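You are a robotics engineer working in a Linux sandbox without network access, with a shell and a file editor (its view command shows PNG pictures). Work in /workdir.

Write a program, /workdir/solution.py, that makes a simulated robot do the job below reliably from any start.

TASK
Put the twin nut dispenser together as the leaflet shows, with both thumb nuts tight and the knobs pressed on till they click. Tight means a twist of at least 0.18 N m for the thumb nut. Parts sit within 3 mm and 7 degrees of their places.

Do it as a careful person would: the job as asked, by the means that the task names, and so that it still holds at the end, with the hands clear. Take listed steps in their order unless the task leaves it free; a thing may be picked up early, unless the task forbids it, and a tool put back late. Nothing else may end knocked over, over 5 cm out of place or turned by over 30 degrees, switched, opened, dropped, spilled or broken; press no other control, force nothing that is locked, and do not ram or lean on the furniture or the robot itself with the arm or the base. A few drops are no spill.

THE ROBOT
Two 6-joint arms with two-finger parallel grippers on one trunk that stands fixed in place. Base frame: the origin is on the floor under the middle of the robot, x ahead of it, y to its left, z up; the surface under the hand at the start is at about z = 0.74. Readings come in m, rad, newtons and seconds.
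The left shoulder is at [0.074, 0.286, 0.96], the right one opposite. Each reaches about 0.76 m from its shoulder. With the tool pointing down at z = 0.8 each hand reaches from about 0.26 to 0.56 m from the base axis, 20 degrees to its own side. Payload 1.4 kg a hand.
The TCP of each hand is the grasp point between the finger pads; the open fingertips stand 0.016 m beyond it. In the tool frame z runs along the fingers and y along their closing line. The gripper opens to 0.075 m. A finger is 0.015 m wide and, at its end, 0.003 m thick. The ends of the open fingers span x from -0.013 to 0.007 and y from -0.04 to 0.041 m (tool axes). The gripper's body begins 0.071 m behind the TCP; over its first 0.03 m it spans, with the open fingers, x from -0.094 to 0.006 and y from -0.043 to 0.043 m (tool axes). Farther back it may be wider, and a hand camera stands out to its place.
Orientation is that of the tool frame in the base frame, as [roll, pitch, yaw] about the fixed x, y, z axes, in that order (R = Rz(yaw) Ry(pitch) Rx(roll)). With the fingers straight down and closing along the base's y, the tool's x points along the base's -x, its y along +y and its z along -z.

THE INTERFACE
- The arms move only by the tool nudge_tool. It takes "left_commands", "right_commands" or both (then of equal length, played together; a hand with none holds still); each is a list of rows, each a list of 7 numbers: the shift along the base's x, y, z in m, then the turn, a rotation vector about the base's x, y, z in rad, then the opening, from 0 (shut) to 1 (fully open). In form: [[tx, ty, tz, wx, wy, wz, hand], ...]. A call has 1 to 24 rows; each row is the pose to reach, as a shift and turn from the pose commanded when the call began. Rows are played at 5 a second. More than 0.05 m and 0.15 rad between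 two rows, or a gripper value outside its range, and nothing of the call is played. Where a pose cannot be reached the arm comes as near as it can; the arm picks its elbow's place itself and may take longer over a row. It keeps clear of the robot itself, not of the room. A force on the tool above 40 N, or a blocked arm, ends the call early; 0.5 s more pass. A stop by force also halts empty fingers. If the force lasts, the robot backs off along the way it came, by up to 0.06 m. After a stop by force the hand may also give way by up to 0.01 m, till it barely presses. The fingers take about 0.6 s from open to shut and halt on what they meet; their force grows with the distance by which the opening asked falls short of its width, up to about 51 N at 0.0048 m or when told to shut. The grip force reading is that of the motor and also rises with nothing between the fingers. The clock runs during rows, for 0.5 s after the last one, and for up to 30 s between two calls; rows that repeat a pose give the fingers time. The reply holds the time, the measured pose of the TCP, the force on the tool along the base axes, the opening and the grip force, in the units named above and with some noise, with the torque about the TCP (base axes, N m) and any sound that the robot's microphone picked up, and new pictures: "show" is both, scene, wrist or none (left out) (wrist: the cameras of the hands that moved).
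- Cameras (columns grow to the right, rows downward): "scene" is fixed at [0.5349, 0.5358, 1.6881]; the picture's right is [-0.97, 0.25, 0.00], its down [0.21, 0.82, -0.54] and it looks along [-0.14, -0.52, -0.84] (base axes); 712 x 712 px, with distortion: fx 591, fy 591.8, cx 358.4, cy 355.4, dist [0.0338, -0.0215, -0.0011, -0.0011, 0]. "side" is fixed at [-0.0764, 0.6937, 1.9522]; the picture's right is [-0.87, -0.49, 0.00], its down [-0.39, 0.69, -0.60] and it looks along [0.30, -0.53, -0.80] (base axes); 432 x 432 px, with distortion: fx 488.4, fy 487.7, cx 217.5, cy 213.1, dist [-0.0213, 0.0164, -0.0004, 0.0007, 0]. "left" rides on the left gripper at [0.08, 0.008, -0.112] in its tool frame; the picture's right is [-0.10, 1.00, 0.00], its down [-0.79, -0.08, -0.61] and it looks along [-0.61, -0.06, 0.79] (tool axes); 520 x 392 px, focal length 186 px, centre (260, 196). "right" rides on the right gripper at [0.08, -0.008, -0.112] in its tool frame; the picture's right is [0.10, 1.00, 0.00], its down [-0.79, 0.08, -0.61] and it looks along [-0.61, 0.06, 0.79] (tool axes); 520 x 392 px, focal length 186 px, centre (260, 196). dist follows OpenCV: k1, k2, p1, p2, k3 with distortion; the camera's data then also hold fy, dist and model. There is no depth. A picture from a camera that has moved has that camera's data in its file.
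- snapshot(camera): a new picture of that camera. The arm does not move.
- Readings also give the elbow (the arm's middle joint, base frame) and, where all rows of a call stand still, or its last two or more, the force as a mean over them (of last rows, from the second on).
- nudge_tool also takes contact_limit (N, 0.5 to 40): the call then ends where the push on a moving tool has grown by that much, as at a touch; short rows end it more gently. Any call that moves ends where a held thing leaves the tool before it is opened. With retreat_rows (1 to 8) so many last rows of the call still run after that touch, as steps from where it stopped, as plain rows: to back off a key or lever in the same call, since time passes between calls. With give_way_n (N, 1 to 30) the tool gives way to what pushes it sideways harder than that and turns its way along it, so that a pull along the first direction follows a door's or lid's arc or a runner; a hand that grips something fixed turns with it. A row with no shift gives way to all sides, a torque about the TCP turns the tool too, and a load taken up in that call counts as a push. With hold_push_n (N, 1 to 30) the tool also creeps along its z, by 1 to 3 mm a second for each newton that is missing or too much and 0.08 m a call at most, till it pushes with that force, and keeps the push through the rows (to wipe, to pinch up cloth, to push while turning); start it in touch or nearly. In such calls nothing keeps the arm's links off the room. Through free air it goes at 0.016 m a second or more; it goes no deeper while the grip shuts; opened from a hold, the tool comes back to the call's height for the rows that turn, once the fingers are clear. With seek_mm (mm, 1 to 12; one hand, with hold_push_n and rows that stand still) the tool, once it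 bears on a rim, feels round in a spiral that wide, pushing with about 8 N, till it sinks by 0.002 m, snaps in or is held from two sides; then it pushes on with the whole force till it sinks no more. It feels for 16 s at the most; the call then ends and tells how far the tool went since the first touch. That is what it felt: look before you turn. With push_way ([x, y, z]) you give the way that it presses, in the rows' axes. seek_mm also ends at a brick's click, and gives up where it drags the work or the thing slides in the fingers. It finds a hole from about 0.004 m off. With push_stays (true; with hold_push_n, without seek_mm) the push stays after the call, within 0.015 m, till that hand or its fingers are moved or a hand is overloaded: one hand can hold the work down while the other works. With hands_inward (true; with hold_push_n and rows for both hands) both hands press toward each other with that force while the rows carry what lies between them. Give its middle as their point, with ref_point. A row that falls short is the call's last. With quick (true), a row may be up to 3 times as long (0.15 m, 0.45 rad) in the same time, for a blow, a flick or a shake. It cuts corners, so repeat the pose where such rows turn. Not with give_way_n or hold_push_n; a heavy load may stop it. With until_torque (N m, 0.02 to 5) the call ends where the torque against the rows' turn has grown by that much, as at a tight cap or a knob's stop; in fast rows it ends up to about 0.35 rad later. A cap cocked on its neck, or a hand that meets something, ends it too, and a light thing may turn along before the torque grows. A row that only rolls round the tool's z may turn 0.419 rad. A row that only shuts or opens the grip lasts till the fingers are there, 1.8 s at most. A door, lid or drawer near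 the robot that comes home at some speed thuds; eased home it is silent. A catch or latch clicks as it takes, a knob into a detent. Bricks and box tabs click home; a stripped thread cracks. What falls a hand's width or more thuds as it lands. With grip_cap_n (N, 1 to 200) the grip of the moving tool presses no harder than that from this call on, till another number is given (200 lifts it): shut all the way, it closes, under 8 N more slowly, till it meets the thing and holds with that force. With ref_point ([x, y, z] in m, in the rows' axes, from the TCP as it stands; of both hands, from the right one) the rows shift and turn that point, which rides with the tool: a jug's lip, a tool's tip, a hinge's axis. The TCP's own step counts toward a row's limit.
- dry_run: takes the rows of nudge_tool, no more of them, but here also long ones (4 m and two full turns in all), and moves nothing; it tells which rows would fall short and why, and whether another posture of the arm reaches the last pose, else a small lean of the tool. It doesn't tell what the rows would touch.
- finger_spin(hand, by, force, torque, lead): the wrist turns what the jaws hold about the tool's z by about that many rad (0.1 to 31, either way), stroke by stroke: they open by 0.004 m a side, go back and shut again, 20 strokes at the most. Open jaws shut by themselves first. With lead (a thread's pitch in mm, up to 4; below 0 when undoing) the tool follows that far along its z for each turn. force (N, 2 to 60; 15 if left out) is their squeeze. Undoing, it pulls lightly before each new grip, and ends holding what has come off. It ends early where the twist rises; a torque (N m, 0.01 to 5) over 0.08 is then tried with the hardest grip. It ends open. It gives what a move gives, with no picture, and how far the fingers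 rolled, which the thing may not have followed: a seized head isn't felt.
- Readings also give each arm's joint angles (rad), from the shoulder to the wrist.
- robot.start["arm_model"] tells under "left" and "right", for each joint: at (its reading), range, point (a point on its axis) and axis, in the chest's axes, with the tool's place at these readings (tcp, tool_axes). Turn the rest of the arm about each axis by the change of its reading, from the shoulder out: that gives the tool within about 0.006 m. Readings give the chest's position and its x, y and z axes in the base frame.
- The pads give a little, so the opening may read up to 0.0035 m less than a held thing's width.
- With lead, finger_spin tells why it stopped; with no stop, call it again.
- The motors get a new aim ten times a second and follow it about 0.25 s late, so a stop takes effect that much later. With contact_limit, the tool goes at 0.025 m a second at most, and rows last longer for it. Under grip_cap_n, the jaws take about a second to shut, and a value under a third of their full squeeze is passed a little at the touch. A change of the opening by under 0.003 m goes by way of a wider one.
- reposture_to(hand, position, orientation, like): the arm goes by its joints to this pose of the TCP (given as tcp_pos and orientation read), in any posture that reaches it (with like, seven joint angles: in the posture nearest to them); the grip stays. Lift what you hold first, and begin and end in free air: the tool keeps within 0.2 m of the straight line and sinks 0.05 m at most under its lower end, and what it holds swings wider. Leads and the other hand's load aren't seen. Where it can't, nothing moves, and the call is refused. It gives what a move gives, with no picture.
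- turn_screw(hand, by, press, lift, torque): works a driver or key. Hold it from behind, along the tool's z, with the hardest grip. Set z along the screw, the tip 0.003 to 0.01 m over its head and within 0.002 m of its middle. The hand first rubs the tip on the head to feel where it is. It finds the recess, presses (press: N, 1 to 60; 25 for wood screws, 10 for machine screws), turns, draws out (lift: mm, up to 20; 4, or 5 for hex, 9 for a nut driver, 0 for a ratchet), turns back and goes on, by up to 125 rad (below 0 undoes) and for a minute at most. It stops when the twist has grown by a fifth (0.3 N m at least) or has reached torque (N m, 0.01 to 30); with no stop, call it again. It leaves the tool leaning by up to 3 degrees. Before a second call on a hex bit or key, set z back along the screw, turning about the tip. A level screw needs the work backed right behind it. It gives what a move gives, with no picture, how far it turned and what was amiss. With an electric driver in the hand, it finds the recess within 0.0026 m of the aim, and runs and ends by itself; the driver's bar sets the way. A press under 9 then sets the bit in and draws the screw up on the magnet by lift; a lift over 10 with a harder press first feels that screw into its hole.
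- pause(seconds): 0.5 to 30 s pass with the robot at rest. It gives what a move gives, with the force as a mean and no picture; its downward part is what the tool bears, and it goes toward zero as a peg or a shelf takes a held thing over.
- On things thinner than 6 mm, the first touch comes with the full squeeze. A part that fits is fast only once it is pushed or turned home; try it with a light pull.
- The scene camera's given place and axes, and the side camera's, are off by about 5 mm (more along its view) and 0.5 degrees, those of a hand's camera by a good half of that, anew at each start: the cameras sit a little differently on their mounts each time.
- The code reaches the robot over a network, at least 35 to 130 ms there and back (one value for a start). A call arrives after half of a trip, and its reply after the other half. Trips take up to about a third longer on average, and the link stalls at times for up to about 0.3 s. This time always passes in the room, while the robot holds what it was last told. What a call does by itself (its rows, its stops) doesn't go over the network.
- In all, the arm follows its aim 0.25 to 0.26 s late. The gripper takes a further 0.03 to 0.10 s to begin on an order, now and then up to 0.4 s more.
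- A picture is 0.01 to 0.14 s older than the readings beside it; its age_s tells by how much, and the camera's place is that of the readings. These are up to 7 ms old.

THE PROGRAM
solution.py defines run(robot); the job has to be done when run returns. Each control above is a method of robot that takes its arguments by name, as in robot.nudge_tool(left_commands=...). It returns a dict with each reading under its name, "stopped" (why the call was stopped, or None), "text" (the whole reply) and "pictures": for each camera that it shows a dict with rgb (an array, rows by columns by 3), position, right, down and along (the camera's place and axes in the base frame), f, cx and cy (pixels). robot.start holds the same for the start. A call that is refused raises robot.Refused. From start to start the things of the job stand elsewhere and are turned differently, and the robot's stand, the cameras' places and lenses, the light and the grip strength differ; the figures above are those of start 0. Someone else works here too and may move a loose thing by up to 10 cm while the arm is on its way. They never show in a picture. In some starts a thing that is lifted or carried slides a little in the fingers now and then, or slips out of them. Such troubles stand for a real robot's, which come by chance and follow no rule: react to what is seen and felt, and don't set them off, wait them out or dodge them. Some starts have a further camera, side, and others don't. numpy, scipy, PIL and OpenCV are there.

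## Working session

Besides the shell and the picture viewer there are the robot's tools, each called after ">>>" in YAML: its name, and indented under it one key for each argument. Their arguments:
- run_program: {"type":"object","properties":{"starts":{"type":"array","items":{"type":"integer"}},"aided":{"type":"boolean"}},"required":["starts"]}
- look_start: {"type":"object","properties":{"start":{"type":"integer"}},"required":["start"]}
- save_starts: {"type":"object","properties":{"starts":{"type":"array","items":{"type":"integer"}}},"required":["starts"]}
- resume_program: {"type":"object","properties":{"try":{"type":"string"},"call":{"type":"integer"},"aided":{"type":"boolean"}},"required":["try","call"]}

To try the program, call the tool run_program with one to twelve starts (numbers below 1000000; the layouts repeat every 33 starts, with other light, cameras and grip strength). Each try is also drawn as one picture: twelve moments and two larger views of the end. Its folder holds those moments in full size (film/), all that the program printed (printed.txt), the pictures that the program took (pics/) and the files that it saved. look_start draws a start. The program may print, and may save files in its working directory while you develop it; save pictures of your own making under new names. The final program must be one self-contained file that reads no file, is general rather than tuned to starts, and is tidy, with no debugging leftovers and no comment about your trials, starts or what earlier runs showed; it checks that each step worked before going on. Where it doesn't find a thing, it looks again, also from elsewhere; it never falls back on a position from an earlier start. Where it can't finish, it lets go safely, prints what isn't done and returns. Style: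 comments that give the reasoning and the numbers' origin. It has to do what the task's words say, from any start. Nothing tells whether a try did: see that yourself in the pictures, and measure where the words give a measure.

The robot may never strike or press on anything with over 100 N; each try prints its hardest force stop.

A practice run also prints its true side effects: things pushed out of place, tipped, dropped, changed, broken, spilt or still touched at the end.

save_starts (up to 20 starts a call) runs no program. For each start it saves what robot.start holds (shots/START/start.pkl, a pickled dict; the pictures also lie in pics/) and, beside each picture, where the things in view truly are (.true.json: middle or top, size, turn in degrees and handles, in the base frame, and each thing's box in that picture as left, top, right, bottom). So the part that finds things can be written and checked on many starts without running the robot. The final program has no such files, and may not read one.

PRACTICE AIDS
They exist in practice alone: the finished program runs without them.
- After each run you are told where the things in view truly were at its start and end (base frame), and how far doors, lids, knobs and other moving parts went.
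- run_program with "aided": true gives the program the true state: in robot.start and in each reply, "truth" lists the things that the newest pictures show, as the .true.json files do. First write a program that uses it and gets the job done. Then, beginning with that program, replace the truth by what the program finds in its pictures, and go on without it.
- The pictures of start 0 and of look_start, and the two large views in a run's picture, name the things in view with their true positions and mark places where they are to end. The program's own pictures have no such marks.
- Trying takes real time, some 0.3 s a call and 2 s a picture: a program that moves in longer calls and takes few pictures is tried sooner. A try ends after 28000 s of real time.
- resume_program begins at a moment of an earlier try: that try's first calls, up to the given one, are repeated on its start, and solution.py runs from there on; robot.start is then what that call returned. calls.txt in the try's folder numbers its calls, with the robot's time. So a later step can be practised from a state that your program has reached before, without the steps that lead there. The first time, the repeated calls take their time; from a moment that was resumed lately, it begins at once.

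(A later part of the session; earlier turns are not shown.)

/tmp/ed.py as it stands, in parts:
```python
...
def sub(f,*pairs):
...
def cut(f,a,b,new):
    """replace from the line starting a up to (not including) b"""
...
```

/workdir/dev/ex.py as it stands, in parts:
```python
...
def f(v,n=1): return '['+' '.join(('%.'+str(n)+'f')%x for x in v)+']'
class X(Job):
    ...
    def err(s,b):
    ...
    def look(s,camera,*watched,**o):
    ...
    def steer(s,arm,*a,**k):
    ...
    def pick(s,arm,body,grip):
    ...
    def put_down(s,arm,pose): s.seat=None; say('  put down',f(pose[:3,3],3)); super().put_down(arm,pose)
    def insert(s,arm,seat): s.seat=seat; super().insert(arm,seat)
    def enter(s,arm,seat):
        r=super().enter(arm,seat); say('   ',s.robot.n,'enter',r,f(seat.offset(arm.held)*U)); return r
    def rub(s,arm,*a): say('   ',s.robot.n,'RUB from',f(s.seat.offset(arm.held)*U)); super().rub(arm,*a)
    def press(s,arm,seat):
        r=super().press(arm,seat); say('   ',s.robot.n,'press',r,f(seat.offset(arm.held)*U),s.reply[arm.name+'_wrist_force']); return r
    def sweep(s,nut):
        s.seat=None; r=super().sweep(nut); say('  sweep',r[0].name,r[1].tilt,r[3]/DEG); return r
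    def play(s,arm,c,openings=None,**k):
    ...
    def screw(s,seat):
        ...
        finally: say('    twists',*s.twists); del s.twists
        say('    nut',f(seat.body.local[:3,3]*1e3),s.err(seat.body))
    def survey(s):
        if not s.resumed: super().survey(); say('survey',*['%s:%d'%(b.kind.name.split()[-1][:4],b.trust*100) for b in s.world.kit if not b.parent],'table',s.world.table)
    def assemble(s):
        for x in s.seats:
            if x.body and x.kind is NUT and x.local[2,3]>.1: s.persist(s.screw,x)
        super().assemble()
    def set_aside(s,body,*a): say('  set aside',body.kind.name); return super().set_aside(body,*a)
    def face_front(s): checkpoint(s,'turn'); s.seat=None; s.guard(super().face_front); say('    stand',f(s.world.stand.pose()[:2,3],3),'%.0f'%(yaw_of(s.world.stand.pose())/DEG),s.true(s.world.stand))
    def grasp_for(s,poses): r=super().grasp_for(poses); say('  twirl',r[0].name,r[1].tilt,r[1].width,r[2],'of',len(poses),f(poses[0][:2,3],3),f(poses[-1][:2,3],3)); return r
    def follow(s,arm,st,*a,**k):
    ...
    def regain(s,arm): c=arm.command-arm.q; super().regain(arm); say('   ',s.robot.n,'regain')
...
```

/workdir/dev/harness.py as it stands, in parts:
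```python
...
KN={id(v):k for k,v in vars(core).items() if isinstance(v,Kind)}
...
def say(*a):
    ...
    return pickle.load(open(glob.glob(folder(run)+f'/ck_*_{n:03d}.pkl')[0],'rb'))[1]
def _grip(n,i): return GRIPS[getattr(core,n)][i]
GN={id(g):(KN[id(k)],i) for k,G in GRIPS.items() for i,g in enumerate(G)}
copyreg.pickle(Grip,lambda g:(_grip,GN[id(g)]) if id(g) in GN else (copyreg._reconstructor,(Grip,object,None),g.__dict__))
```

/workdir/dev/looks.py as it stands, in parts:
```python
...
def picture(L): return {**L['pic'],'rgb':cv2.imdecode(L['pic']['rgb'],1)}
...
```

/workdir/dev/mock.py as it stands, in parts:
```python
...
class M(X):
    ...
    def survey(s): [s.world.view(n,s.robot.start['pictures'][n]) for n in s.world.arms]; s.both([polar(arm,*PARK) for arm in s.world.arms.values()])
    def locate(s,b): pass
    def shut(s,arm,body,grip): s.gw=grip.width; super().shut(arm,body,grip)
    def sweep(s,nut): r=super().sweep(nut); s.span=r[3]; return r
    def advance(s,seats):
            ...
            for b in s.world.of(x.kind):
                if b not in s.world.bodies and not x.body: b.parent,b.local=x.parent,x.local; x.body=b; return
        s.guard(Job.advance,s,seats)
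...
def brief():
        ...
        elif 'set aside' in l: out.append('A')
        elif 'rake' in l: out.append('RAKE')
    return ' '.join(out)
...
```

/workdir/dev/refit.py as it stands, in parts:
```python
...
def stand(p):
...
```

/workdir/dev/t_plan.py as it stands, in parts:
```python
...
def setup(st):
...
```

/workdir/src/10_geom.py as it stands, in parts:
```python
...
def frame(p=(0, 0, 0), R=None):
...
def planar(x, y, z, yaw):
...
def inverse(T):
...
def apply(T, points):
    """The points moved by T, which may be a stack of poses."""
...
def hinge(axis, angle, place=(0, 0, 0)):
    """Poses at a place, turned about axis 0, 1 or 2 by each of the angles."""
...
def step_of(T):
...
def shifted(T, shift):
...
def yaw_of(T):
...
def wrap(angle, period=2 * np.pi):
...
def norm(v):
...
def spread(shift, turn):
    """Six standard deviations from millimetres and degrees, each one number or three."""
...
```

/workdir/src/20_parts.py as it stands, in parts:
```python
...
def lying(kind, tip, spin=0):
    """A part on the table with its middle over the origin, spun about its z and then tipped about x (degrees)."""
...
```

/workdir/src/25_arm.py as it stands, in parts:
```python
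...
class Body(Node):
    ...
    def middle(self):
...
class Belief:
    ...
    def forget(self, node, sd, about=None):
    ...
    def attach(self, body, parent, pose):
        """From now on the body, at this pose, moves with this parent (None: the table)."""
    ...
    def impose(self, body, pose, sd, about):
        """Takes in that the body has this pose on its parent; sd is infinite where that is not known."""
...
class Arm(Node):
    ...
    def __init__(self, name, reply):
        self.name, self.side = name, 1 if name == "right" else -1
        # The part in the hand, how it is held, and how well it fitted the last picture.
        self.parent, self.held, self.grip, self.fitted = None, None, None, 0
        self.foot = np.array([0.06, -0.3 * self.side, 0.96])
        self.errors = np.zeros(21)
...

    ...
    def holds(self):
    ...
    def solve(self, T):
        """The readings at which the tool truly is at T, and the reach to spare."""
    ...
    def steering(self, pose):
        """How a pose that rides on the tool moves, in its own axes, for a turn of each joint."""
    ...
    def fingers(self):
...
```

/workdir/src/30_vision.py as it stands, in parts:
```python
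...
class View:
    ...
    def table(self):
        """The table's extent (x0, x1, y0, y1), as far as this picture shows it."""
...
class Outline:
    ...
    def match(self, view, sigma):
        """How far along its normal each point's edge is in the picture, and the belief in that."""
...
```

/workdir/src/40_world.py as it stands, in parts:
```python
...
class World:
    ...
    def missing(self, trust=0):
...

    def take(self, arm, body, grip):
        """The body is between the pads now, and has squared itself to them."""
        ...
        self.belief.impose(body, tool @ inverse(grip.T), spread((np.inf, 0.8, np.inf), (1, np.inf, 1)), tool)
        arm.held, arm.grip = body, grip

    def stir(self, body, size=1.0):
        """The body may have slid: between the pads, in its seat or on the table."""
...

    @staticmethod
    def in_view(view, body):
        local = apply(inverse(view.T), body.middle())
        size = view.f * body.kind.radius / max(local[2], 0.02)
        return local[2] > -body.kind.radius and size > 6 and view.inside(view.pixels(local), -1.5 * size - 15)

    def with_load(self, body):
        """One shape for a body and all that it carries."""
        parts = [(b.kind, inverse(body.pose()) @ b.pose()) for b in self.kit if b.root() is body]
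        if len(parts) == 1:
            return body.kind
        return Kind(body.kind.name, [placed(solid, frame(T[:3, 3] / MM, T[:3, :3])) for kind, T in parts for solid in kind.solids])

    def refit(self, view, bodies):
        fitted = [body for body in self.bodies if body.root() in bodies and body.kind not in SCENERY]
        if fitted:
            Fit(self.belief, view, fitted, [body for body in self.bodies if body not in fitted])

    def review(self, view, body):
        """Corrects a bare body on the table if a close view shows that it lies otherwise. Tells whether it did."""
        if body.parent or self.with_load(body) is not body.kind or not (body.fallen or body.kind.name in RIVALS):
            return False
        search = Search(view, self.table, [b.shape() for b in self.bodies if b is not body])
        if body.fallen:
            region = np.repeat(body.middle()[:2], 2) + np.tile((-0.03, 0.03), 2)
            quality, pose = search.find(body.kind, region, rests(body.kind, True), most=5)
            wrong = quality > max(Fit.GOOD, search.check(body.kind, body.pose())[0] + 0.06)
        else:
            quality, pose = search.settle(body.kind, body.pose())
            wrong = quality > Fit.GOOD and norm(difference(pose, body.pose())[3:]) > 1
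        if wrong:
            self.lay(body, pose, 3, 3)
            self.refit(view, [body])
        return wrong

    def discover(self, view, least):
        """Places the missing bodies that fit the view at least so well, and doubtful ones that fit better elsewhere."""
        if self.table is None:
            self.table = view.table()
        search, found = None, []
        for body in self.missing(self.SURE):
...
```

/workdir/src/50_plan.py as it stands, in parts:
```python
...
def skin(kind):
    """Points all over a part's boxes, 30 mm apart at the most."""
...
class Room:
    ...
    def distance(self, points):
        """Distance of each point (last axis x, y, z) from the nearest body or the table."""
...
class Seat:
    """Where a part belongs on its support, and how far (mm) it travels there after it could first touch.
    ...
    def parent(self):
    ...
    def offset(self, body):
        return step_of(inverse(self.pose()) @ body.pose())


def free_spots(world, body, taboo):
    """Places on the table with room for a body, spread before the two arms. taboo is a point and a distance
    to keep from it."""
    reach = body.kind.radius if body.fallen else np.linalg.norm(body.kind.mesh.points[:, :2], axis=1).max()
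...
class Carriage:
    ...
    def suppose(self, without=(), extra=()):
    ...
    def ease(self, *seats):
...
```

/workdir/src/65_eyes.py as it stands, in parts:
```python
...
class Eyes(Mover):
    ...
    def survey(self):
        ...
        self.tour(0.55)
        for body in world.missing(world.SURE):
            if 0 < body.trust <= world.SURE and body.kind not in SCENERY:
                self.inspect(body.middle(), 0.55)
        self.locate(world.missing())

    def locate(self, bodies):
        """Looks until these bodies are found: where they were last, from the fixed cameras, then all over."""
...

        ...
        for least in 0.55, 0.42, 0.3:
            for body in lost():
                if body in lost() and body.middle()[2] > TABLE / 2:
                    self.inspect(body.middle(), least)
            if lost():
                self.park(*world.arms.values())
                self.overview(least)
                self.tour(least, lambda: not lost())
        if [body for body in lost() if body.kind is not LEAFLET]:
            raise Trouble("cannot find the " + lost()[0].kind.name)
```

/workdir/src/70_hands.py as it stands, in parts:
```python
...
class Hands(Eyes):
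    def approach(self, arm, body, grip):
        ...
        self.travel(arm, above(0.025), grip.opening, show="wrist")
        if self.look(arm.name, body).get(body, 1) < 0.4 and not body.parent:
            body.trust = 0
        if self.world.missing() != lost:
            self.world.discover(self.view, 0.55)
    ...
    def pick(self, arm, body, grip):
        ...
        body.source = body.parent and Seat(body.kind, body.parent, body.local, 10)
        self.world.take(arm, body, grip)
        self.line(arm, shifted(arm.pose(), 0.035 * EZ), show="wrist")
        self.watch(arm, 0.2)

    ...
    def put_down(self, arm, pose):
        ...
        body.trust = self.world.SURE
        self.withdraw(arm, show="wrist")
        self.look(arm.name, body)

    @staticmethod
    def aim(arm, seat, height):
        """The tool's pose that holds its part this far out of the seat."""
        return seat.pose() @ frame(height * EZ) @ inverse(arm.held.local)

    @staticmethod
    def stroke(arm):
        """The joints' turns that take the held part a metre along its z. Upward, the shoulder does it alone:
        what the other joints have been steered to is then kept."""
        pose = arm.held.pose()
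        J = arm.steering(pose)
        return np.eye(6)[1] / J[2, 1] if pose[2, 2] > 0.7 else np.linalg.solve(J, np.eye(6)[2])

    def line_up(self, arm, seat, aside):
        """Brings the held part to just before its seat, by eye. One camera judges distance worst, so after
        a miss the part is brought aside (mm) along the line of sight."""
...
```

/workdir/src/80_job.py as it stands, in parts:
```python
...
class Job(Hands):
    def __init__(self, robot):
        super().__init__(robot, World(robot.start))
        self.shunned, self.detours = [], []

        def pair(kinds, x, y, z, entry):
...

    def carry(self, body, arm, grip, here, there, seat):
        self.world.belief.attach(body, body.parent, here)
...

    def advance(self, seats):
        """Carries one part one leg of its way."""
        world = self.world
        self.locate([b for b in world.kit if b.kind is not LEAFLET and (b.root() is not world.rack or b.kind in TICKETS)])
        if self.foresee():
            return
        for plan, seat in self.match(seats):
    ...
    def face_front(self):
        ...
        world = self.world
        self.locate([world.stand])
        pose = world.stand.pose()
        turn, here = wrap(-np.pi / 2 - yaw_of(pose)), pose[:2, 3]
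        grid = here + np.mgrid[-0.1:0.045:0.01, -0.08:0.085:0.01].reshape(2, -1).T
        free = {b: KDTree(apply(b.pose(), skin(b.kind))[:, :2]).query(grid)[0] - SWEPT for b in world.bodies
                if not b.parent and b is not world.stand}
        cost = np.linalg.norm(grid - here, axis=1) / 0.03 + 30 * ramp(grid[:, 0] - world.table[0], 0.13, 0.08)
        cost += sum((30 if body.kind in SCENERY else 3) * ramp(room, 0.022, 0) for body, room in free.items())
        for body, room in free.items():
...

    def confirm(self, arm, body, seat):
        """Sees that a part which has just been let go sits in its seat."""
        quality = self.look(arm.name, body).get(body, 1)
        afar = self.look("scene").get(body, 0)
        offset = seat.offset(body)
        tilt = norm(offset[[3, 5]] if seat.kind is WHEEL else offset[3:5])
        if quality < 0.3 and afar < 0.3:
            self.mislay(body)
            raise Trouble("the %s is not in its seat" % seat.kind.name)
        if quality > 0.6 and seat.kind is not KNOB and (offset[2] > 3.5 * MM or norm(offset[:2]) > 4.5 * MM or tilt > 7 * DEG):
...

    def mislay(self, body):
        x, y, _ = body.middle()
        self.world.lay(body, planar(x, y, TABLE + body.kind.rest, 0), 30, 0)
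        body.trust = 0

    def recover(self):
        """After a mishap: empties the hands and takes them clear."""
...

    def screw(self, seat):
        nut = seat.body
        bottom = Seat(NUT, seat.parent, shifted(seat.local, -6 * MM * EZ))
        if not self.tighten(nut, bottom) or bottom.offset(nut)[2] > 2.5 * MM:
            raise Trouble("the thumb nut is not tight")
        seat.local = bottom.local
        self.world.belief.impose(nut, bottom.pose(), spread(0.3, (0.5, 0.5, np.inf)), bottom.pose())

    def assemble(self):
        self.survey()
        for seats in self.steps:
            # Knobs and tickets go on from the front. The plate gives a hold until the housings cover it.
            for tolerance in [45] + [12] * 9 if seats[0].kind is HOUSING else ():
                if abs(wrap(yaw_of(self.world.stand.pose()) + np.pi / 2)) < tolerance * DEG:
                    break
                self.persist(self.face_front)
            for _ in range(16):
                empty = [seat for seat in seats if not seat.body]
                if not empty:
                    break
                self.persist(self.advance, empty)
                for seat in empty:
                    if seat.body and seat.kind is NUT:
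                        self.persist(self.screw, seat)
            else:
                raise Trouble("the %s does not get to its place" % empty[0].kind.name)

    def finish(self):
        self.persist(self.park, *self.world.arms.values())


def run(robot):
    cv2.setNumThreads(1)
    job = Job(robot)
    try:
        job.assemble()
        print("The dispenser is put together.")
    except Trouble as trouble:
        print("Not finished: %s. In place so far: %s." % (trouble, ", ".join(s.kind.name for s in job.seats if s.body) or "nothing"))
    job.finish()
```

```bash
cd /workdir/dev; python3 - <<'E'
from ed import *
sub('25',"""        # The part in the hand, how it is held, and how well it fitted the last picture.
        self.parent, self.held, self.grip, self.fitted = None, None, None, 0
""","""        # The part in the hand, how it is held, the seat that it goes to, and how well it fitted the last picture.
        self.parent, self.held, self.grip, self.target, self.fitted = None, None, None, None, 0
""")
sub('40',"""    def take(self, arm, body, grip):""","""    def mislay(self, body):
        \"\"\"The body has fallen, somewhere near its last place.\"\"\"
        self.lay(body, planar(*body.middle()[:2], TABLE + body.kind.rest, 0), 30, 0)
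        body.trust, body.fallen = 0, True

    def take(self, arm, body, grip):""","        arm.held, arm.grip = body, grip\n","        arm.held, arm.grip, arm.target = body, grip, None\n")
sub('65',"""            for body in lost():
                if body in lost() and body.middle()[2] > TABLE / 2:
                    self.inspect(body.middle(), least)
""","""            for body in lost():
                if body in lost() and body.middle()[2] > TABLE / 2:
                    body.fallen |= least < 0.5
                    self.inspect(body.middle(), least)
""","""        for body in world.missing(world.SURE):
            if 0 < body.trust <= world.SURE and body.kind not in SCENERY:
                self.inspect(body.middle(), 0.55)
        self.locate(world.missing())
""","""        self.locate([world.stand])
        # Only small features tell the stand's front from its back.
        self.inspect(world.stand.middle(), 0.55)
        world.review(self.view, world.stand)
        for body in world.missing(world.SURE):
            if 0 < body.trust <= world.SURE and body.kind not in SCENERY:
                self.inspect(body.middle(), 0.55)
""","""        if [body for body in lost() if body.kind is not LEAFLET]:
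            raise Trouble("cannot find the " + lost()[0].kind.name)
""","""        if needed and lost():
            raise Trouble("cannot find the " + lost()[0].kind.name)
""","def locate(self, bodies):","def locate(self, bodies, needed=True):")

sub('70',"""        if self.look(arm.name, body).get(body, 1) < 0.4 and not body.parent:
            body.trust = 0
""","""        quality = self.look(arm.name, body).get(body, 1)
        if quality < 0.4 and not body.parent:
            body.trust = 0
            body.refuted.append(expected)
        elif quality < 0.25 and body.kind not in TICKETS:
            self.world.mislay(body)
""","""        self.world.take(arm, body, grip)
        self.line(arm, shifted(arm.pose(), 0.035 * EZ), show="wrist")
""","""        self.world.take(arm, body, grip)
        self.line(arm, shifted(arm.pose(), 0.035 * (body.source.pose()[:3, 2] if body.source else EZ)), show="wrist")
""","""        self.withdraw(arm, show="wrist")
        self.look(arm.name, body)

""","""        self.withdraw(arm, show="wrist")
        if self.look(arm.name, body).get(body, 1) < 0.4:
            self.world.mislay(body)

    def draw(self, arm, body, pose, drag):
        \"\"\"Sets the hopper in the hand over a body, at this pose, and draws the body over the table with it.\"\"\"
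        hopper, expected = arm.held, body.middle()
        self.travel(arm, shifted(pose, 0.035 * EZ) @ inverse(hopper.local), show="wrist")
        self.watch(arm, 0.3, body)
        pose = shifted(pose, (body.middle() - expected) * (1, 1, 0))
        for shift in 0.028 * EZ, *np.linspace(0 * drag, drag, 2 + int(norm(drag) / 0.04)):
            self.line(arm, shifted(pose, shift) @ inverse(hopper.local), speed=0.3)
            self.steer(arm, shifted(pose, shift), hopper.local, spread((3, 3, 2), 3), tries=2)
        # The body trails at the hopper's wall.
        self.world.lay(body, shifted(body.pose(), drag * (1 - 0.015 / norm(drag))), 12, 0)
        self.line(arm, shifted(arm.pose(), 0.045 * EZ))

""")
cut('70','    @staticmethod\n    def stroke','    def sweep','''    @staticmethod
    def stroke(arm):
        """The joints' turns that take the held part a metre along its z. A joint that moves stops a little off its
        aim and spoils what it has been steered to, so as few take part as keep the stroke fairly straight.
        Upward, the shoulder does it alone."""
        pose = arm.held.pose()
        J, weights = arm.steering(pose), np.array([1, 1, 30, 0.05, 0.05, 0.05])

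        def plan(joints):
            A = J[:, joints] * weights[:, None]
            turn = np.linalg.solve(A.T @ A + 1e-4 * np.eye(len(joints)), A[2]) @ np.eye(6)[joints]
            turn /= (J @ turn)[2]
            scatter = (J[:2] - np.outer(J[:2] @ turn, J[2]))[:, joints] * SCATTER[joints]
            return norm(np.r_[scatter.ravel(), 2 * MM * J[:2] @ turn, 0.3 * MM * J[3:5] @ turn]), turn

        return min(map(plan, [[1]] if pose[2, 2] > 0.7 else SUBSETS), key=lambda entry: entry[0])[1]

    def line_up(self, arm, seat, stroke, aside):
        """Brings the held part to just before its seat, by eye, and gives the point that it is aimed at. One camera
        judges distance worst, so after a miss the part is brought aside (mm) along the line of sight."""
        kind = seat.kind
        _, x, y = HANDLING[kind]
        size = kind.radius / MM
        slack = spread((x, y, 1.8), np.array([min(1.5 / size, 0.035)] * 2 + [1.2 * y / size if kind.period else 0.3]) / DEG)
        sight = apply(inverse(seat.pose()), self.world.cameras[arm.name].pose()[:3, 3]) * (1, 1, 0)
        mouth = frame(seat.entry * EZ + aside * MM * sight / norm(sight) * (x, y, 0))
        self.line(arm, self.aim(arm, seat, seat.entry + GAP + 2 * MM), speed=0.3)
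        self.steer(arm, seat.pose() @ mouth, arm.held.local, 2 * slack, stroke, GAP, 2)
        for _ in range(3):
            self.watch(arm, 0.12, seat.parent)
            if self.steer(arm, seat.pose() @ mouth, arm.held.local, slack, stroke, GAP, 6) < 4 * MM:
                break
        return mouth[:2, 3]

    def rub(self, arm, push, miss=(0, 0)):
        """Pushes the held part in with this force (N), while a force that is just enough to stir the wrist circles
        round it: so it slides down a chamfer. A steady pull takes it back by as much as it missed its aim."""
        t, J, stroke = np.arange(13), arm.steering(arm.held.pose()), self.stroke(arm)
        side = np.interp(t, (0, 10, 12), (0.9, 1.7, 0))
        twist = 0.2 * np.sin(1.9 * t) * (t < 11) * (arm.held.kind.period > 0)
        loads = np.c_[side * np.cos(1.2 * t), side * np.sin(1.2 * t), np.full(13, -push), np.zeros((13, 2)), twist]
        loads[:, :2] -= np.clip(np.linalg.solve(J[:2] / STIFFNESS @ J[:2].T, miss), -1.5, 1.5)
        lead = -0.6 * np.sign(stroke) * (abs(stroke) > 0.7) * arm.band
        self.play(arm, arm.q + arm.sag + lead + loads @ J / STIFFNESS)

    def enter(self, arm, seat, stroke, aim):
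        """Lets the part into the mouth of its seat, and feels for it if the part comes down on the rim."""
        def entered():
            return seat.offset(arm.held)[2] < seat.entry - 3.5 * MM

        self.follow(arm, [arm.q + stroke * (seat.entry - seat.offset(arm.held)[2] - 6 * MM)], 0.12, free=False)
        if not entered():
            self.rub(arm, 3, seat.offset(arm.held)[:2] - aim)
        return entered()

    def sink(self, arm, seat):
        """Takes a part that has entered to the bottom of its seat."""
        for shake in False, True:
            if shake:
                self.rub(arm, 3.5, seat.offset(arm.held)[:2])
            self.line(arm, self.aim(arm, seat, -3 * MM), speed=0.25, free=False, show="wrist")
            quality = self.watch(arm, 0.3, seat.parent)
            offset = seat.offset(arm.held)
            if offset[2] < 3 * MM:
                break
        # What is this far in and upright will drop the rest of the way.
        return (offset[2] < max(3 * MM, seat.entry - 0.014) and norm(offset[:2]) < 4.5 * MM
                and seat.tilt(arm.held) < 12 * DEG and quality > 0.35)

    def press(self, arm, seat, aim):
        """Presses a knob along its shaft till it clicks. That takes some 4 N; from about 9 N on the stand would tip.

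        The wheel has 5 mm of play, so a knob that stops farther out than that has met the shaft's end."""
        force, rubbed = 2, False
        for _ in range(12):
            before, J = seat.offset(arm.held)[2], arm.steering(arm.held.pose())
            ahead = self.led(arm, [arm.q - np.linalg.solve(J, 2 * MM * np.eye(6)[2])])[0] - force * J[2] / STIFFNESS
            self.play(arm, [(arm.command + ahead) / 2, ahead, ahead])
            depth = seat.offset(arm.held)[2]
            stuck = before - depth < 1.2 * MM
            if "snap" in self.heard or force > 7.5 or depth < -0.011 or (stuck and rubbed and depth > 4 * MM):
                break
            if stuck and depth > 4 * MM:
                self.rub(arm, 3, seat.offset(arm.held)[:2] - aim)
                rubbed = True
            elif stuck:
                force += 1.5
        return "snap" in self.heard

    def insert(self, arm, seat):
        body, arm.target, self.heard = arm.held, seat, ""
        self.travel(arm, self.aim(arm, seat, seat.entry + HOVER), show="wrist")
        self.watch(arm, 0.25, seat.parent)
        for aside in 0, 1.4, -1.4, 0, 3, -3:
            if not self.world.stand.trust:
                raise Trouble("the stand has been moved")
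            stroke = self.stroke(arm)
            aim = self.line_up(arm, seat, stroke, aside)
            if self.enter(arm, seat, stroke, aim) and (self.press(arm, seat, aim) if seat.kind is KNOB else self.sink(arm, seat)):
                break
            out = seat.entry + 0.012 - seat.offset(body)[2]
            self.line(arm, shifted(arm.pose(), out * seat.pose()[:3, 2]), speed=0.3, show="wrist")
            self.world.stir(seat.parent, 0.2)
            self.watch(arm, 0.6, seat.parent)
        else:
            raise Trouble("the %s does not go in" % seat.kind.name)
        self.leave(arm, seat)

    def leave(self, arm, seat):
        """Lets go of a part at its seat, and sees that it sits there."""
        body, loose = arm.held, (2, 8, 2) if seat.kind is WHEEL else 2
        self.let_go(arm, arm.grip.ajar)
        body.parent, body.local = seat.parent, seat.local
        self.world.belief.forget(body, spread(1.5, loose))
        self.withdraw(arm, show="both")
        quality = self.look(arm.name, body).get(body, 1)
        afar = self.look("scene").get(body, 0)
        offset = seat.offset(body)
        if quality < 0.3 and afar < 0.3:
            self.world.mislay(body)
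            raise Trouble("the %s is not in its seat" % body.kind.name)
        askew = offset[2] > 3.5 * MM or norm(offset[:2]) > 4.5 * MM or seat.tilt(body) > 7 * DEG
        if askew and quality > 0.6 and seat.kind is not KNOB:
            raise Trouble("the %s sits askew" % body.kind.name)
        self.world.belief.impose(body, seat.pose(), spread((1.2, 1.2, 0.4), np.multiply(loose, (0.5, 0.7, 1))), seat.pose())

''')
sub('50',"""        return step_of(inverse(self.pose()) @ body.pose())
""","""        return step_of(inverse(self.pose()) @ body.pose())

    def tilt(self, body):
        \"\"\"How far the body leans out of true; a wheel may turn on its shaft.\"\"\"
        return norm(self.offset(body)[[3, 5] if self.kind is WHEEL else [3, 4]])
""")

# ---------------- job
sub('80',"        self.shunned, self.detours = [], []\n","        # Holds that have been tried, parts that have been put down on the way, and those sought in vain.\n        self.shunned, self.detours, self.sought = [], [], []\n        self.tight, self.turns = [], 0\n")
cut('80','    def carry(self','    def set_aside','''    def fetch(self, body, arm, grip, here):
        self.world.belief.attach(body, body.parent, here)
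        self.shunned.append((body, arm, grip))
        self.pick(arm, body, grip)

    def carry(self, body, arm, grip, here, there, seat):
        self.fetch(body, arm, grip, here)
        if seat.parent:
            seat.local = inverse(seat.parent.pose()) @ there
            self.insert(arm, seat)
        else:
            self.put_down(arm, there)

    def put_away(self, arm):
        """Empties a hand: a ticket goes back where it came from, anything else to the nearest good place."""
        body = arm.held
        if body.kind in TICKETS and body.source:
            return self.insert(arm, body.source)
        plan = Carriage(self.world, body, grips=[arm.grip])
        k = plan.holds.index((arm, arm.grip))
        costs, poses = min(map(plan.costs, plan.stations(toppled=body.fallen)),
                           key=lambda table: table[0][k] + norm((table[1][k] - body.pose())[:3, 3]))
        self.put_down(arm, poses[k])

''')
cut('80','    def advance(self','    def face_front','''    def rake(self, body):
        """One move toward getting at a low part that lies out of reach: an open hopper is set over it (over a lid's
        handle) and draws it nearer. Tells whether there was a way."""
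        world, plan, pose = self.world, Carriage(self.world, body), body.pose()
        foot = TABLE + (0.018 if body.kind in LIDS else 0.006)

        def passes(kind, start, drag):
            # The shapes are raised a little, so that the table does not count.
            points = apply(shifted(start, 0.008 * EZ), skin(kind))
            return plan.rooms[0].distance(points + np.linspace(0, 1, 12)[:, None, None] * drag).min() > 0.007

        drags = [length * T[:3, 0] for length in (0.07, 0.12, 0.17, 0.23) for T in hinge(2, np.arange(24) * 15 * DEG)]
        ends = sorted((plan.ease(Seat(body.kind, None, shifted(pose, drag * 0.85))) + 8 * norm(drag), k)
                      for k, drag in enumerate(drags) if passes(body.kind, pose, drag))
        hoods = [planar(*body.middle()[:2], foot, yaw) for yaw in np.arange(9) * 20 * DEG]
        goals = [Seat(HOPPER, None, hood, drag=drags[k]) for cost, k in ends if cost < 5 for hood in hoods
                 if passes(HOPPER, hood, drags[k])][:30]
        legs = [(hopper, *Carriage(world, hopper, self.shunned, GRIPS[HOPPER] + RAKE_GRIPS).first_leg(goals, 3))
                for hopper in self.lying() if hopper.kind is HOPPER and goals]
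        hopper, cost, arm, grip, here, there, seat = min(legs, key=lambda leg: leg[1], default=[np.inf] * 7)
        if np.isinf(cost):
            return False
        self.detours.append(body)
        if seat.drag is None:
            self.carry(hopper, arm, grip, here, there, seat)
        else:
            self.fetch(hopper, arm, grip, here)
            self.draw(arm, body, there, seat.drag)
            self.put_away(arm)
            body.trust = 0
        return True

    def gather(self):
        """Rakes in a part that hardly any grip reaches, even with the other loose parts gone. Tells whether it did."""
        for body in self.lying():
            if body.kind in (NUT, KNOB, *LIDS) and self.detours.count(body) < 5:
                plan = Carriage(self.world, body)
                if plan.taking.min() > 5.5 and plan.suppose(self.lying()).ease(plan.place) > 5.5 and self.rake(body):
                    return True
        return False

    def advance(self, seats):
        """Carries one part one leg of its way."""
        world = self.world
        # All that may be in the way is looked for, but only what is needed now has to be found.
        others = [body for body in world.missing() if body not in self.sought]
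        self.locate(others, needed=False)
        self.sought += [body for body in others if not body.trust]
        self.locate([world.stand] + [body for body in world.kit if body.kind in [seat.kind for seat in seats]])
        if self.foresee() or self.gather():
            return
        for plan, seat in self.match(seats):
            body = plan.body
            if self.unblock(plan, seat):
                return
            cost, *leg = plan.first_leg([seat], 3 + 2 * self.detours.count(body), self.pockets * (body.kind in TICKETS))
            if np.isfinite(cost):
                self.carry(body, *leg)
                if leg[-1] is seat:
                    seat.body = body
                else:
                    self.detours.append(body)
                return
        raise Trouble("no grip takes the %s to its place" % seats[0].kind.name)

''')
sub('80',"""        world = self.world
        self.locate([world.stand])
        pose = world.stand.pose()""","""        world = self.world
        self.turns += 1
        self.locate([world.stand])
        pose = world.stand.pose()""")
cut('80','    def confirm(self','','''    def screw(self, seat):
        nut = seat.body
        bottom = Seat(NUT, seat.parent, shifted(seat.local, -6 * MM * EZ))
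        self.locate([self.world.stand])
        tight, height = self.tighten(nut, bottom), bottom.offset(nut)[2]
        if height > 4.5 * MM:
            seat.body = None
            raise Trouble("the thumb nut has not caught its thread")
        if not tight or height > 2.5 * MM:
            raise Trouble("the thumb nut is not tight")
        self.tight.append(seat)
        seat.local = bottom.local
        self.world.belief.impose(nut, bottom.pose(), spread(0.3, (0.5, 0.5, np.inf)), bottom.pose())

    def recover(self):
        """After a mishap: empties the hands and takes them clear."""
        for arm in self.world.arms.values():
            body, seat = arm.held, arm.target
            if body and not arm.holds() and seat and norm(seat.offset(body)[:2]) < 0.012:
                # It may have dropped into its seat; if so, it is taken from there and put in properly.
                self.leave(arm, seat)
            elif body and not arm.holds():
                arm.held = None
                self.world.mislay(body)
                self.fingers(arm, arm.grip.opening)
            elif not body and arm.opening == 0:
                self.let_go(arm, min(arm.width + 0.016, OPEN))
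                self.withdraw(arm)
            if arm.astray:
                self.travel(arm, polar(arm, *PARK))
                self.regain(arm)
            if arm.held:
                self.put_away(arm)
        for seat in self.seats:
            if seat.body and not seat.body.parent:
                seat.body = None

    def undone(self):
        return [seat for seat in self.seats if not seat.body or (seat.kind is NUT and seat not in self.tight)]

    def proceed(self):
        """Makes the next move in the leaflet's order."""
        undone = self.undone()
        seats = next([seat for seat in step if seat in undone] for step in self.steps if undone[0] in step)
        screwed = [seat for seat in seats if seat.body]
        # Knobs and tickets go on from the front, so the stand has to face the robot. The plate gives a hold
        # to turn it by until the housings cover it.
        askew = abs(wrap(yaw_of(self.world.stand.pose()) + np.pi / 2)) > (12 if self.turns else 45) * DEG
        if screwed:
            self.screw(screwed[0])
        elif seats[0].kind is HOUSING and len(seats) == 2 and askew and self.turns < 14:
            self.face_front()
        else:
            self.advance(seats)

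    def assemble(self):
        """Goes on, clearing up after each mishap, for as long as that gets the work further."""
        self.survey()
        least, patience, last = np.inf, 0, Trouble("the parts do not get to their places")
        while self.undone():
            if len(self.undone()) < least:
                least, patience = len(self.undone()), 30
            if patience <= 0:
                raise last
            try:
                self.recover()
                self.proceed()
                patience -= 1
            except Trouble as trouble:
                last, patience = trouble, patience - 3

    def finish(self):
        """Leaves the hands empty and clear of the work."""
        for _ in range(4):
            try:
                self.recover()
                return self.park(*self.world.arms.values())
            except Trouble as trouble:
                print("While clearing up: %s." % trouble)


def run(robot):
    cv2.setNumThreads(1)
    job = Job(robot)
    try:
        job.assemble()
        print("The dispenser is put together.")
    except Trouble as trouble:
        print("Not finished: %s. Still to do: %s." % (trouble, ", ".join(seat.kind.name for seat in job.undone())))
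    job.finish()
''')
sub('dev/ex.py',"def enter(s,arm,seat):\n        r=super().enter(arm,seat);","def enter(s,arm,seat,*a):\n        r=super().enter(arm,seat,*a);",
"def press(s,arm,seat):\n        r=super().press(arm,seat);","def press(s,arm,seat,*a):\n        r=super().press(arm,seat,*a);",
"""    def assemble(s):
        for x in s.seats:
            if x.body and x.kind is NUT and x.local[2,3]>.1: s.persist(s.screw,x)
        super().assemble()
""","""    def leave(s,arm,seat): say('    leave'); super().leave(arm,seat)
    def sink(s,arm,seat):
        r=super().sink(arm,seat); say('    sink',r); return r
    def rake(s,body): say('  rake',body.kind.name,f(body.middle(),3)); r=super().rake(body); say('  raked',r); return r
    def draw(s,arm,body,pose,drag): s.seat=None; say('  draw',f(drag,3)); super().draw(arm,body,pose,drag)
    def inspect(s,p,least): say('  inspect',f(p,3),least); super().inspect(p,least)
""","        say('    nut',f(seat.body.local[:3,3]*1e3),s.err(seat.body))","        say('    nut',f(seat.body.local[:3,3]*1e3),s.err(seat.body))")
sub('dev/mock.py',"    def locate(s,b): pass\n","    def locate(s,b,needed=True):\n        for x in b:\n            if x.middle()[2]>.5 and not x.parent: x.trust=1\n","elif 'rake' in l: out.append('RAKE')","elif 'raked' in l: out.append('RAKE'+l.split()[1][0])\n        elif ' draw' in l: out.append('D'+l[6:-1].replace(' ',','))",
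"b.parent,b.local=x.parent,x.local; x.body=b; return","b.parent,b.local=x.parent,x.local; x.body=b; return","if b not in s.world.bodies and not x.body:","if b not in s.world.bodies and b.middle()[2]<.5 and not x.body:")
sub('dev/harness.py',"def _grip(n,i): return GRIPS[getattr(core,n)][i]\nGN={id(g):(KN[id(k)],i) for k,G in GRIPS.items() for i,g in enumerate(G)}","ALLG={k:G+RESCUES.get(k,[])+RAKE_GRIPS*(k is HOPPER) for k,G in GRIPS.items()}\ndef _grip(n,i): return ALLG[getattr(core,n)][i]\nGN={id(g):(KN[id(k)],i) for k,G in ALLG.items() for i,g in enumerate(G)}")
E
(python3 mock.py 0 11 12 7 > /tmp/a.txt 2>&1 &  python3 mock.py 19 30 23 20 > /tmp/b.txt 2>&1; wait); cat /tmp/a.txt /tmp/b.txt
```

```text
0 DONE 17 t 677 calls 345 cpu 19 [] cup.r18 cup.l30 pla.r24 nut.r24 nut.l24 hou.r24 hou.l36 whe.r24 whe.l36 kno.l36 kno.l30 hop.r30 hop.l42 lid.r36 lid.l48 tic.r42 tic.r42
Traceback (most recent call last):
  File "/workdir/dev/mock.py", line 60, in <module>
    try: j.assemble(); j.finish(); msg='DONE'
         ~~~~~~~~~~^^
  File "/workdir/src/80_job.py", line 265, in assemble
    self.proceed()
    ~~~~~~~~~~~~^^
  File "/workdir/src/80_job.py", line 252, in proceed
    self.advance(seats)
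    ~~~~~~~~~~~~^^^^^^^
  File "/workdir/dev/mock.py", line 41, in advance
    s.guard(Job.advance,s,seats)
    ~~~~~~~^^^^^^^^^^^^^^^^^^^^^
  File "/workdir/dev/ex.py", line 47, in guard
    try: return fn(*a)
                ~~^^^^
  File "/workdir/src/80_job.py", line 164, in advance
    if self.foresee() or self.gather():
                         ~~~~~~~~~~~^^
  File "/workdir/src/80_job.py", line 152, in gather
    if plan.taking.min() > 5.5 and plan.suppose(self.lying()).ease(plan.place) > 5.5 and self.rake(body):
                                                                                         ~~~~~~~~~^^^^^^
  File "/workdir/dev/ex.py", line 64, in rake
    def rake(s,body): say('  rake',body.kind.name,f(body.middle(),3)); r=super().rake(body); say('  raked',r); return r
                                                                         ~~~~~~~~~~~~^^^^^^
  File "/workdir/src/80_job.py", line 132, in rake
    legs = [(hopper, *Carriage(world, hopper, self.shunned, GRIPS[HOPPER] + RAKE_GRIPS).first_leg(goals, 3))
                      ~~~~~~~~~~~~~~~~~~~~~~~~~~~~~~~~~~~~~~~~~~~~~~~~~~~~~~~~~~~~~~~~~~~~~~~~~~~^^^^^^^^^^
  File "/workdir/src/50_plan.py", line 296, in first_leg
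    seats += [*pockets, *self.stations(toppled=self.body.pose()[2, 2] < 0.9)]
                         ~~~~~~~~~~~~~^^^^^^^^^^^^^^^^^^^^^^^^^^^^^^^^^^^^^^
  File "/workdir/src/50_plan.py", line 281, in stations
    for rest in rests(kind, toppled):
                ~~~~~^^^^^^^^^^^^^^^
  File "/workdir/src/20_parts.py", line 125, in rests
    return [frame(kind.rest * EZ)] * (kind not in TICKETS) + TOPPLED.get(kind, []) * fallen
                                                             ~~~~~~~~~~~~~~~~~~~~~~^~~~~~~~
TypeError: can't multiply sequence by non-int of type 'numpy.bool'
Traceback (most recent call last):
  File "/workdir/dev/mock.py", line 60, in <module>
    try: j.assemble(); j.finish(); msg='DONE'
         ~~~~~~~~~~^^
  File "/workdir/src/80_job.py", line 265, in assemble
    self.proceed()
    ~~~~~~~~~~~~^^
  File "/workdir/src/80_job.py", line 252, in proceed
    self.advance(seats)
    ~~~~~~~~~~~~^^^^^^^
  File "/workdir/dev/mock.py", line 41, in advance
    s.guard(Job.advance,s,seats)
    ~~~~~~~^^^^^^^^^^^^^^^^^^^^^
  File "/workdir/dev/ex.py", line 47, in guard
    try: return fn(*a)
                ~~^^^^
  File "/workdir/src/80_job.py", line 170, in advance
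    cost, *leg = plan.first_leg([seat], 3 + 2 * self.detours.count(body), self.pockets * (body.kind in TICKETS))
                 ~~~~~~~~~~~~~~^^^^^^^^^^^^^^^^^^^^^^^^^^^^^^^^^^^^^^^^^^^^^^^^^^^^^^^^^^^^^^^^^^^^^^^^^^^^^^^^^
  File "/workdir/src/50_plan.py", line 296, in first_leg
    seats += [*pockets, *self.stations(toppled=self.body.pose()[2, 2] < 0.9)]
                         ~~~~~~~~~~~~~^^^^^^^^^^^^^^^^^^^^^^^^^^^^^^^^^^^^^^
  File "/workdir/src/50_plan.py", line 281, in stations
    for rest in rests(kind, toppled):
                ~~~~~^^^^^^^^^^^^^^^
  File "/workdir/src/20_parts.py", line 125, in rests
    return [frame(kind.rest * EZ)] * (kind not in TICKETS) + TOPPLED.get(kind, []) * fallen
                                                             ~~~~~~~~~~~~~~~~~~~~~~^~~~~~~~
TypeError: can't multiply sequence by non-int of type 'numpy.bool'
```

```bash
cd /workdir/dev; python3 - <<'E'
from ed import *
sub('20',"+ TOPPLED.get(kind, []) * fallen","+ (TOPPLED.get(kind, []) if fallen else [])")
E
(python3 mock.py 11 12 7 > /tmp/a.txt 2>&1 &  python3 mock.py 19 30 23 20 > /tmp/b.txt 2>&1; wait); cat /tmp/a.txt /tmp/b.txt
```

```text
11 DONE 17 t 715 calls 363 cpu 18 [] hop.r48 D,[-0.049,-0.049,0.000]> RAKET cup.l18 cup.r30 pla.l24 nut.l18 nut.l36 hou.l24 hou.r60 whe.l24 whe.r42 kno.r24 kno.l30 hop.l36 hop.r48 lid.l36 lid.r54 tic.r42 tic.r42
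12 FAILED no grip takes the knob to its place 10 t 557 calls 308 cpu 16 ['308 no grip takes the knob to its place'] RAKEF cup.l30 RAKEF cup.r42 RAKEF pla.l42 RAKEF nut.l24 RAKEF nut.r42 RAKEF hou.r48 RAKEF hou.l54 RAKEF whe.l42 RAKEF whe.r54 RAKEF kno.l24 RAKEF RAKEF RAKEF RAKEF RAKEF RAKEF RAKEF RAKEF RAKEF RAKEF
7 DONE 17 t 735 calls 396 cpu 25 ['325 no free way for the right arm', '336 no free way for the right arm', '362 no free way for the right arm'] cup.r12 cup.r18 pla.r0 nut.r18 nut.r0 hou.r12 hou.r-6 whe.r18 whe.r18 kno.l48 kno.r-18 hop.r30 hop.r36 lid.l12> lid.r18 lid.r42> lid.r18 tic.r60 tic.r60 tic.r18 tic.r60 tic.r42 tic.r42
19 DONE 17 t 806 calls 420 cpu 29 [] hop.l66 D,[-0.049,-0.049,0.000]> RAKET hop.l60 D,[-0.070,0.000,0.000]> RAKET cup.l12 cup.l30 pla.l18 nut.l18 nut.l24 hou.l18 hou.r54> hou.l24 whe.l18 whe.l30 kno.l18> kno.r24 kno.r54 hop.l30 hop.r12> hop.l36 lid.l36 lid.l54> lid.l30 tic.l60 tic.l42
30 FAILED no grip can turn the stand 5 t 459 calls 249 cpu 7 ['249 no grip can turn the stand'] hop.r66 D,[-0.120,0.000,0.000]> RAKET cup.r30 cup.l36 pla.l42 nut.l36 nut.r42
23 DONE 17 t 679 calls 350 cpu 20 [] cup.r12 cup.r18 pla.r0> pla.r18 nut.l24 nut.r12 hou.r18 hou.r48 whe.r18 whe.l36 kno.l30 kno.l36 hop.r30 hop.l48 lid.r30 lid.l48 tic.r42 tic.r42
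20 FAILED no free way for the right arm 16 t 686 calls 357 cpu 22 ['357 no free way for the right arm'] cup.l12 cup.l18 pla.l6 nut.l18 nut.r36 T(left 0 0.054 21 of 21) hou.l12 hou.l48 whe.l12 whe.l42 kno.r42 kno.l18> kno.r42 hop.l42 hop.r48 lid.l18 lid.r54 tic.r60 tic.r42 tic.r48 tic.r42 tic.r54 tic.r48 tic.r60 tic.r42 tic.r54 tic.r48 tic.r60
```

```bash
cd /workdir/dev; tail -32 /tmp/m20/log.txt | cut -c1-170; cat > t_rake.py <<'E'
from mock import *
j=setup(int(sys.argv[1])); w=j.world
body=max(j.lying(),key=lambda b:Carriage(w,b).taking.min()); print(body.kind.name,body.middle())
plan,pose=Carriage(w,body),body.pose()
def passes(kind,start,drag):
    points=apply(shifted(start,0.008*EZ),skin(kind)); return plan.rooms[0].distance(points+np.linspace(0,1,12)[:,None,None]*drag).min()
for L in (.07,.12,.17,.23,.3):
    for a in range(90,271,15):
        d=L*hinge(2,a*DEG)[:3,0]; e=plan.ease(Seat(body.kind,None,shifted(pose,d*.85)))
        if e<9: print(L,a,'ease %.1f'%e,'part %.3f'%passes(body.kind,pose,d),'hood',np.round([passes(HOPPER,planar(*body.middle()[:2],TABLE+.006,y*20*DEG),d) for y in range(9)],3))
E
python3 t_rake.py 12
```

```text
    sink True
    leave
  pick green lid right tilt 54 w 13.0 at [0.437 -0.351 0.754] trust 1.00
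    width 13.0 in hand [0.7 -0.0 0.1 0.0 0.1 -0.0]
    340 enter True [0.6 -0.5 1.6 0.8 0.8 0.3]
    sink True
    leave
  pick red ticket right tilt 60 w 54.0 at [0.566 -0.208 0.769] trust 1.00
    width 54.0 in hand [0.6 -0.0 0.9 -0.0 -0.4 0.0]
    354 enter True [2.1 -0.7 1.7 0.1 -1.1 0.0]
    sink True
    leave
  pick green ticket right tilt 42 w 54.0 at [0.564 -0.122 0.769] trust 1.00
  TROUBLE 357 no free way for the right arm
  pick green ticket right tilt 48 w 54.0 at [0.564 -0.122 0.769] trust 1.00
  TROUBLE 357 no free way for the right arm
  pick green ticket right tilt 42 w 54.0 at [0.564 -0.122 0.769] trust 1.00
  TROUBLE 357 no free way for the right arm
  pick green ticket right tilt 54 w 54.0 at [0.564 -0.122 0.769] trust 1.00
  TROUBLE 357 no free way for the right arm
  pick green ticket right tilt 48 w 54.0 at [0.564 -0.122 0.769] trust 1.00
  TROUBLE 357 no free way for the right arm
  pick green ticket right tilt 60 w 54.0 at [0.564 -0.122 0.769] trust 1.00
  TROUBLE 357 no free way for the right arm
  pick green ticket right tilt 42 w 54.0 at [0.564 -0.122 0.769] trust 1.00
  TROUBLE 357 no free way for the right arm
  pick green ticket right tilt 54 w 54.0 at [0.564 -0.122 0.769] trust 1.00
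  TROUBLE 357 no free way for the right arm
  pick green ticket right tilt 48 w 54.0 at [0.564 -0.122 0.769] trust 1.00
  TROUBLE 357 no free way for the right arm
  pick green ticket right tilt 60 w 54.0 at [0.564 -0.122 0.769] trust 1.00
  TROUBLE 357 no free way for the right arm
knob [ 0.78  -0.279  0.749]
0.07 120 ease 6.4 part 0.008 hood [ 0.002  0.    -0.004 -0.004  0.005  0.005  0.    -0.004 -0.004]
0.07 135 ease 8.5 part 0.005 hood [-0.004 -0.004 -0.004 -0.004 -0.004 -0.004 -0.004 -0.004 -0.004]
0.07 165 ease 7.3 part -0.008 hood [-0.004 -0.004 -0.004 -0.004 -0.004 -0.004 -0.004 -0.004 -0.004]
0.07 180 ease 7.0 part -0.008 hood [-0.004 -0.004 -0.004 -0.004 -0.004 -0.004 -0.004 -0.004 -0.004]
0.07 195 ease 6.3 part -0.005 hood [-0.004 -0.004 -0.004 -0.004 -0.004 -0.004 -0.004 -0.004 -0.004]
0.07 225 ease 5.6 part 0.008 hood [-0.002 -0.004 -0.004 -0.004  0.004 -0.003 -0.004 -0.004 -0.004]
0.07 240 ease 6.7 part 0.008 hood [0.01  0.007 0.007 0.011 0.014 0.013 0.007 0.006 0.009]
0.07 255 ease 8.7 part 0.008 hood [0.014 0.014 0.014 0.014 0.014 0.014 0.014 0.014 0.014]
0.12 105 ease 8.0 part 0.006 hood [-0.007 -0.012 -0.012 -0.012 -0.012 -0.012 -0.012 -0.012 -0.012]
0.12 120 ease 6.1 part 0.005 hood [-0.004 -0.008 -0.012 -0.006 -0.006 -0.012 -0.01  -0.007 -0.004]
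0.12 135 ease 8.0 part -0.008 hood [-0.004 -0.004 -0.004 -0.004 -0.004 -0.004 -0.004 -0.004 -0.004]
0.12 195 ease 7.8 part -0.008 hood [-0.004 -0.004 -0.004 -0.004 -0.004 -0.004 -0.004 -0.004 -0.004]
0.12 225 ease 7.4 part -0.008 hood [-0.004 -0.004 -0.004 -0.004 -0.004 -0.004 -0.004 -0.004 -0.004]
0.12 255 ease 6.7 part 0.008 hood [0.014 0.014 0.014 0.014 0.014 0.014 0.014 0.014 0.014]
0.17 120 ease 6.2 part -0.008 hood [-0.012 -0.012 -0.012 -0.012 -0.012 -0.012 -0.012 -0.012 -0.012]
0.17 135 ease 1.1 part -0.008 hood [-0.004 -0.004 -0.004 -0.004 -0.004 -0.004 -0.004 -0.004 -0.004]
0.17 150 ease 0.6 part -0.008 hood [-0.004 -0.004 -0.004 -0.004 -0.004 -0.004 -0.004 -0.004 -0.004]
0.17 165 ease 0.3 part -0.008 hood [-0.004 -0.004 -0.004 -0.004 -0.004 -0.004 -0.004 -0.004 -0.004]
0.17 180 ease 1.7 part -0.008 hood [-0.005 -0.012 -0.004 -0.005 -0.011 -0.004 -0.004 -0.004 -0.004]
0.17 210 ease 3.7 part -0.008 hood [-0.004 -0.004 -0.004 -0.004 -0.004 -0.004 -0.004 -0.004 -0.004]
0.17 225 ease 7.1 part -0.008 hood [-0.004 -0.004 -0.004 -0.004 -0.004 -0.004 -0.004 -0.004 -0.004]
0.17 240 ease 1.0 part 0.008 hood [-0.004 -0.004 -0.002  0.006 -0.001 -0.004 -0.004 -0.002 -0.001]
0.17 255 ease 6.3 part 0.008 hood [0.014 0.014 0.014 0.014 0.014 0.014 0.014 0.014 0.014]
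0.23 120 ease 0.6 part -0.005 hood [-0.012 -0.012 -0.012 -0.012 -0.012 -0.012 -0.012 -0.012 -0.012]
0.23 135 ease 0.8 part -0.008 hood [-0.004 -0.004 -0.004 -0.009 -0.008 -0.004 -0.008 -0.009 -0.004]
0.23 150 ease 0.3 part -0.008 hood [-0.004 -0.004 -0.004 -0.004 -0.004 -0.004 -0.004 -0.004 -0.004]
0.23 165 ease 0.3 part -0.008 hood [-0.014 -0.012 -0.014 -0.012 -0.014 -0.014 -0.01  -0.014 -0.012]
0.23 225 ease 0.3 part -0.008 hood [-0.004 -0.004 -0.004 -0.004 -0.004 -0.004 -0.004 -0.004 -0.004]
0.23 240 ease 0.3 part 0.008 hood [-0.003 -0.004  0.001  0.006  0.002 -0.002 -0.004  0.001  0.002]
0.23 255 ease 6.2 part 0.008 hood [0.014 0.014 0.014 0.014 0.014 0.014 0.014 0.014 0.014]
0.3 135 ease 7.9 part -0.010 hood [-0.01  -0.005 -0.01  -0.008 -0.011 -0.009 -0.011 -0.008 -0.011]
0.3 150 ease 0.3 part -0.008 hood [-0.009 -0.006 -0.008 -0.008 -0.009 -0.008 -0.008 -0.009 -0.008]
0.3 165 ease 0.5 part -0.010 hood [-0.014 -0.011 -0.014 -0.014 -0.007 -0.014 -0.014 -0.011 -0.014]
0.3 180 ease 4.9 part -0.008 hood [-0.014 -0.021 -0.016 -0.022 -0.023 -0.02  -0.027 -0.019 -0.018]
0.3 210 ease 0.9 part -0.008 hood [-0.025 -0.01  -0.014 -0.018 -0.027 -0.022 -0.02  -0.025 -0.02 ]
0.3 225 ease 0.3 part -0.007 hood [-0.004 -0.004 -0.004 -0.004 -0.004 -0.004 -0.004 -0.004 -0.004]
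0.3 240 ease 0.3 part 0.008 hood [-0.002 -0.004  0.002  0.006 -0.003 -0.002 -0.003  0.002 -0.002]
0.3 255 ease 6.3 part 0.008 hood [0.014 0.014 0.014 0.014 0.014 0.014 0.014 0.014 0.014]
```

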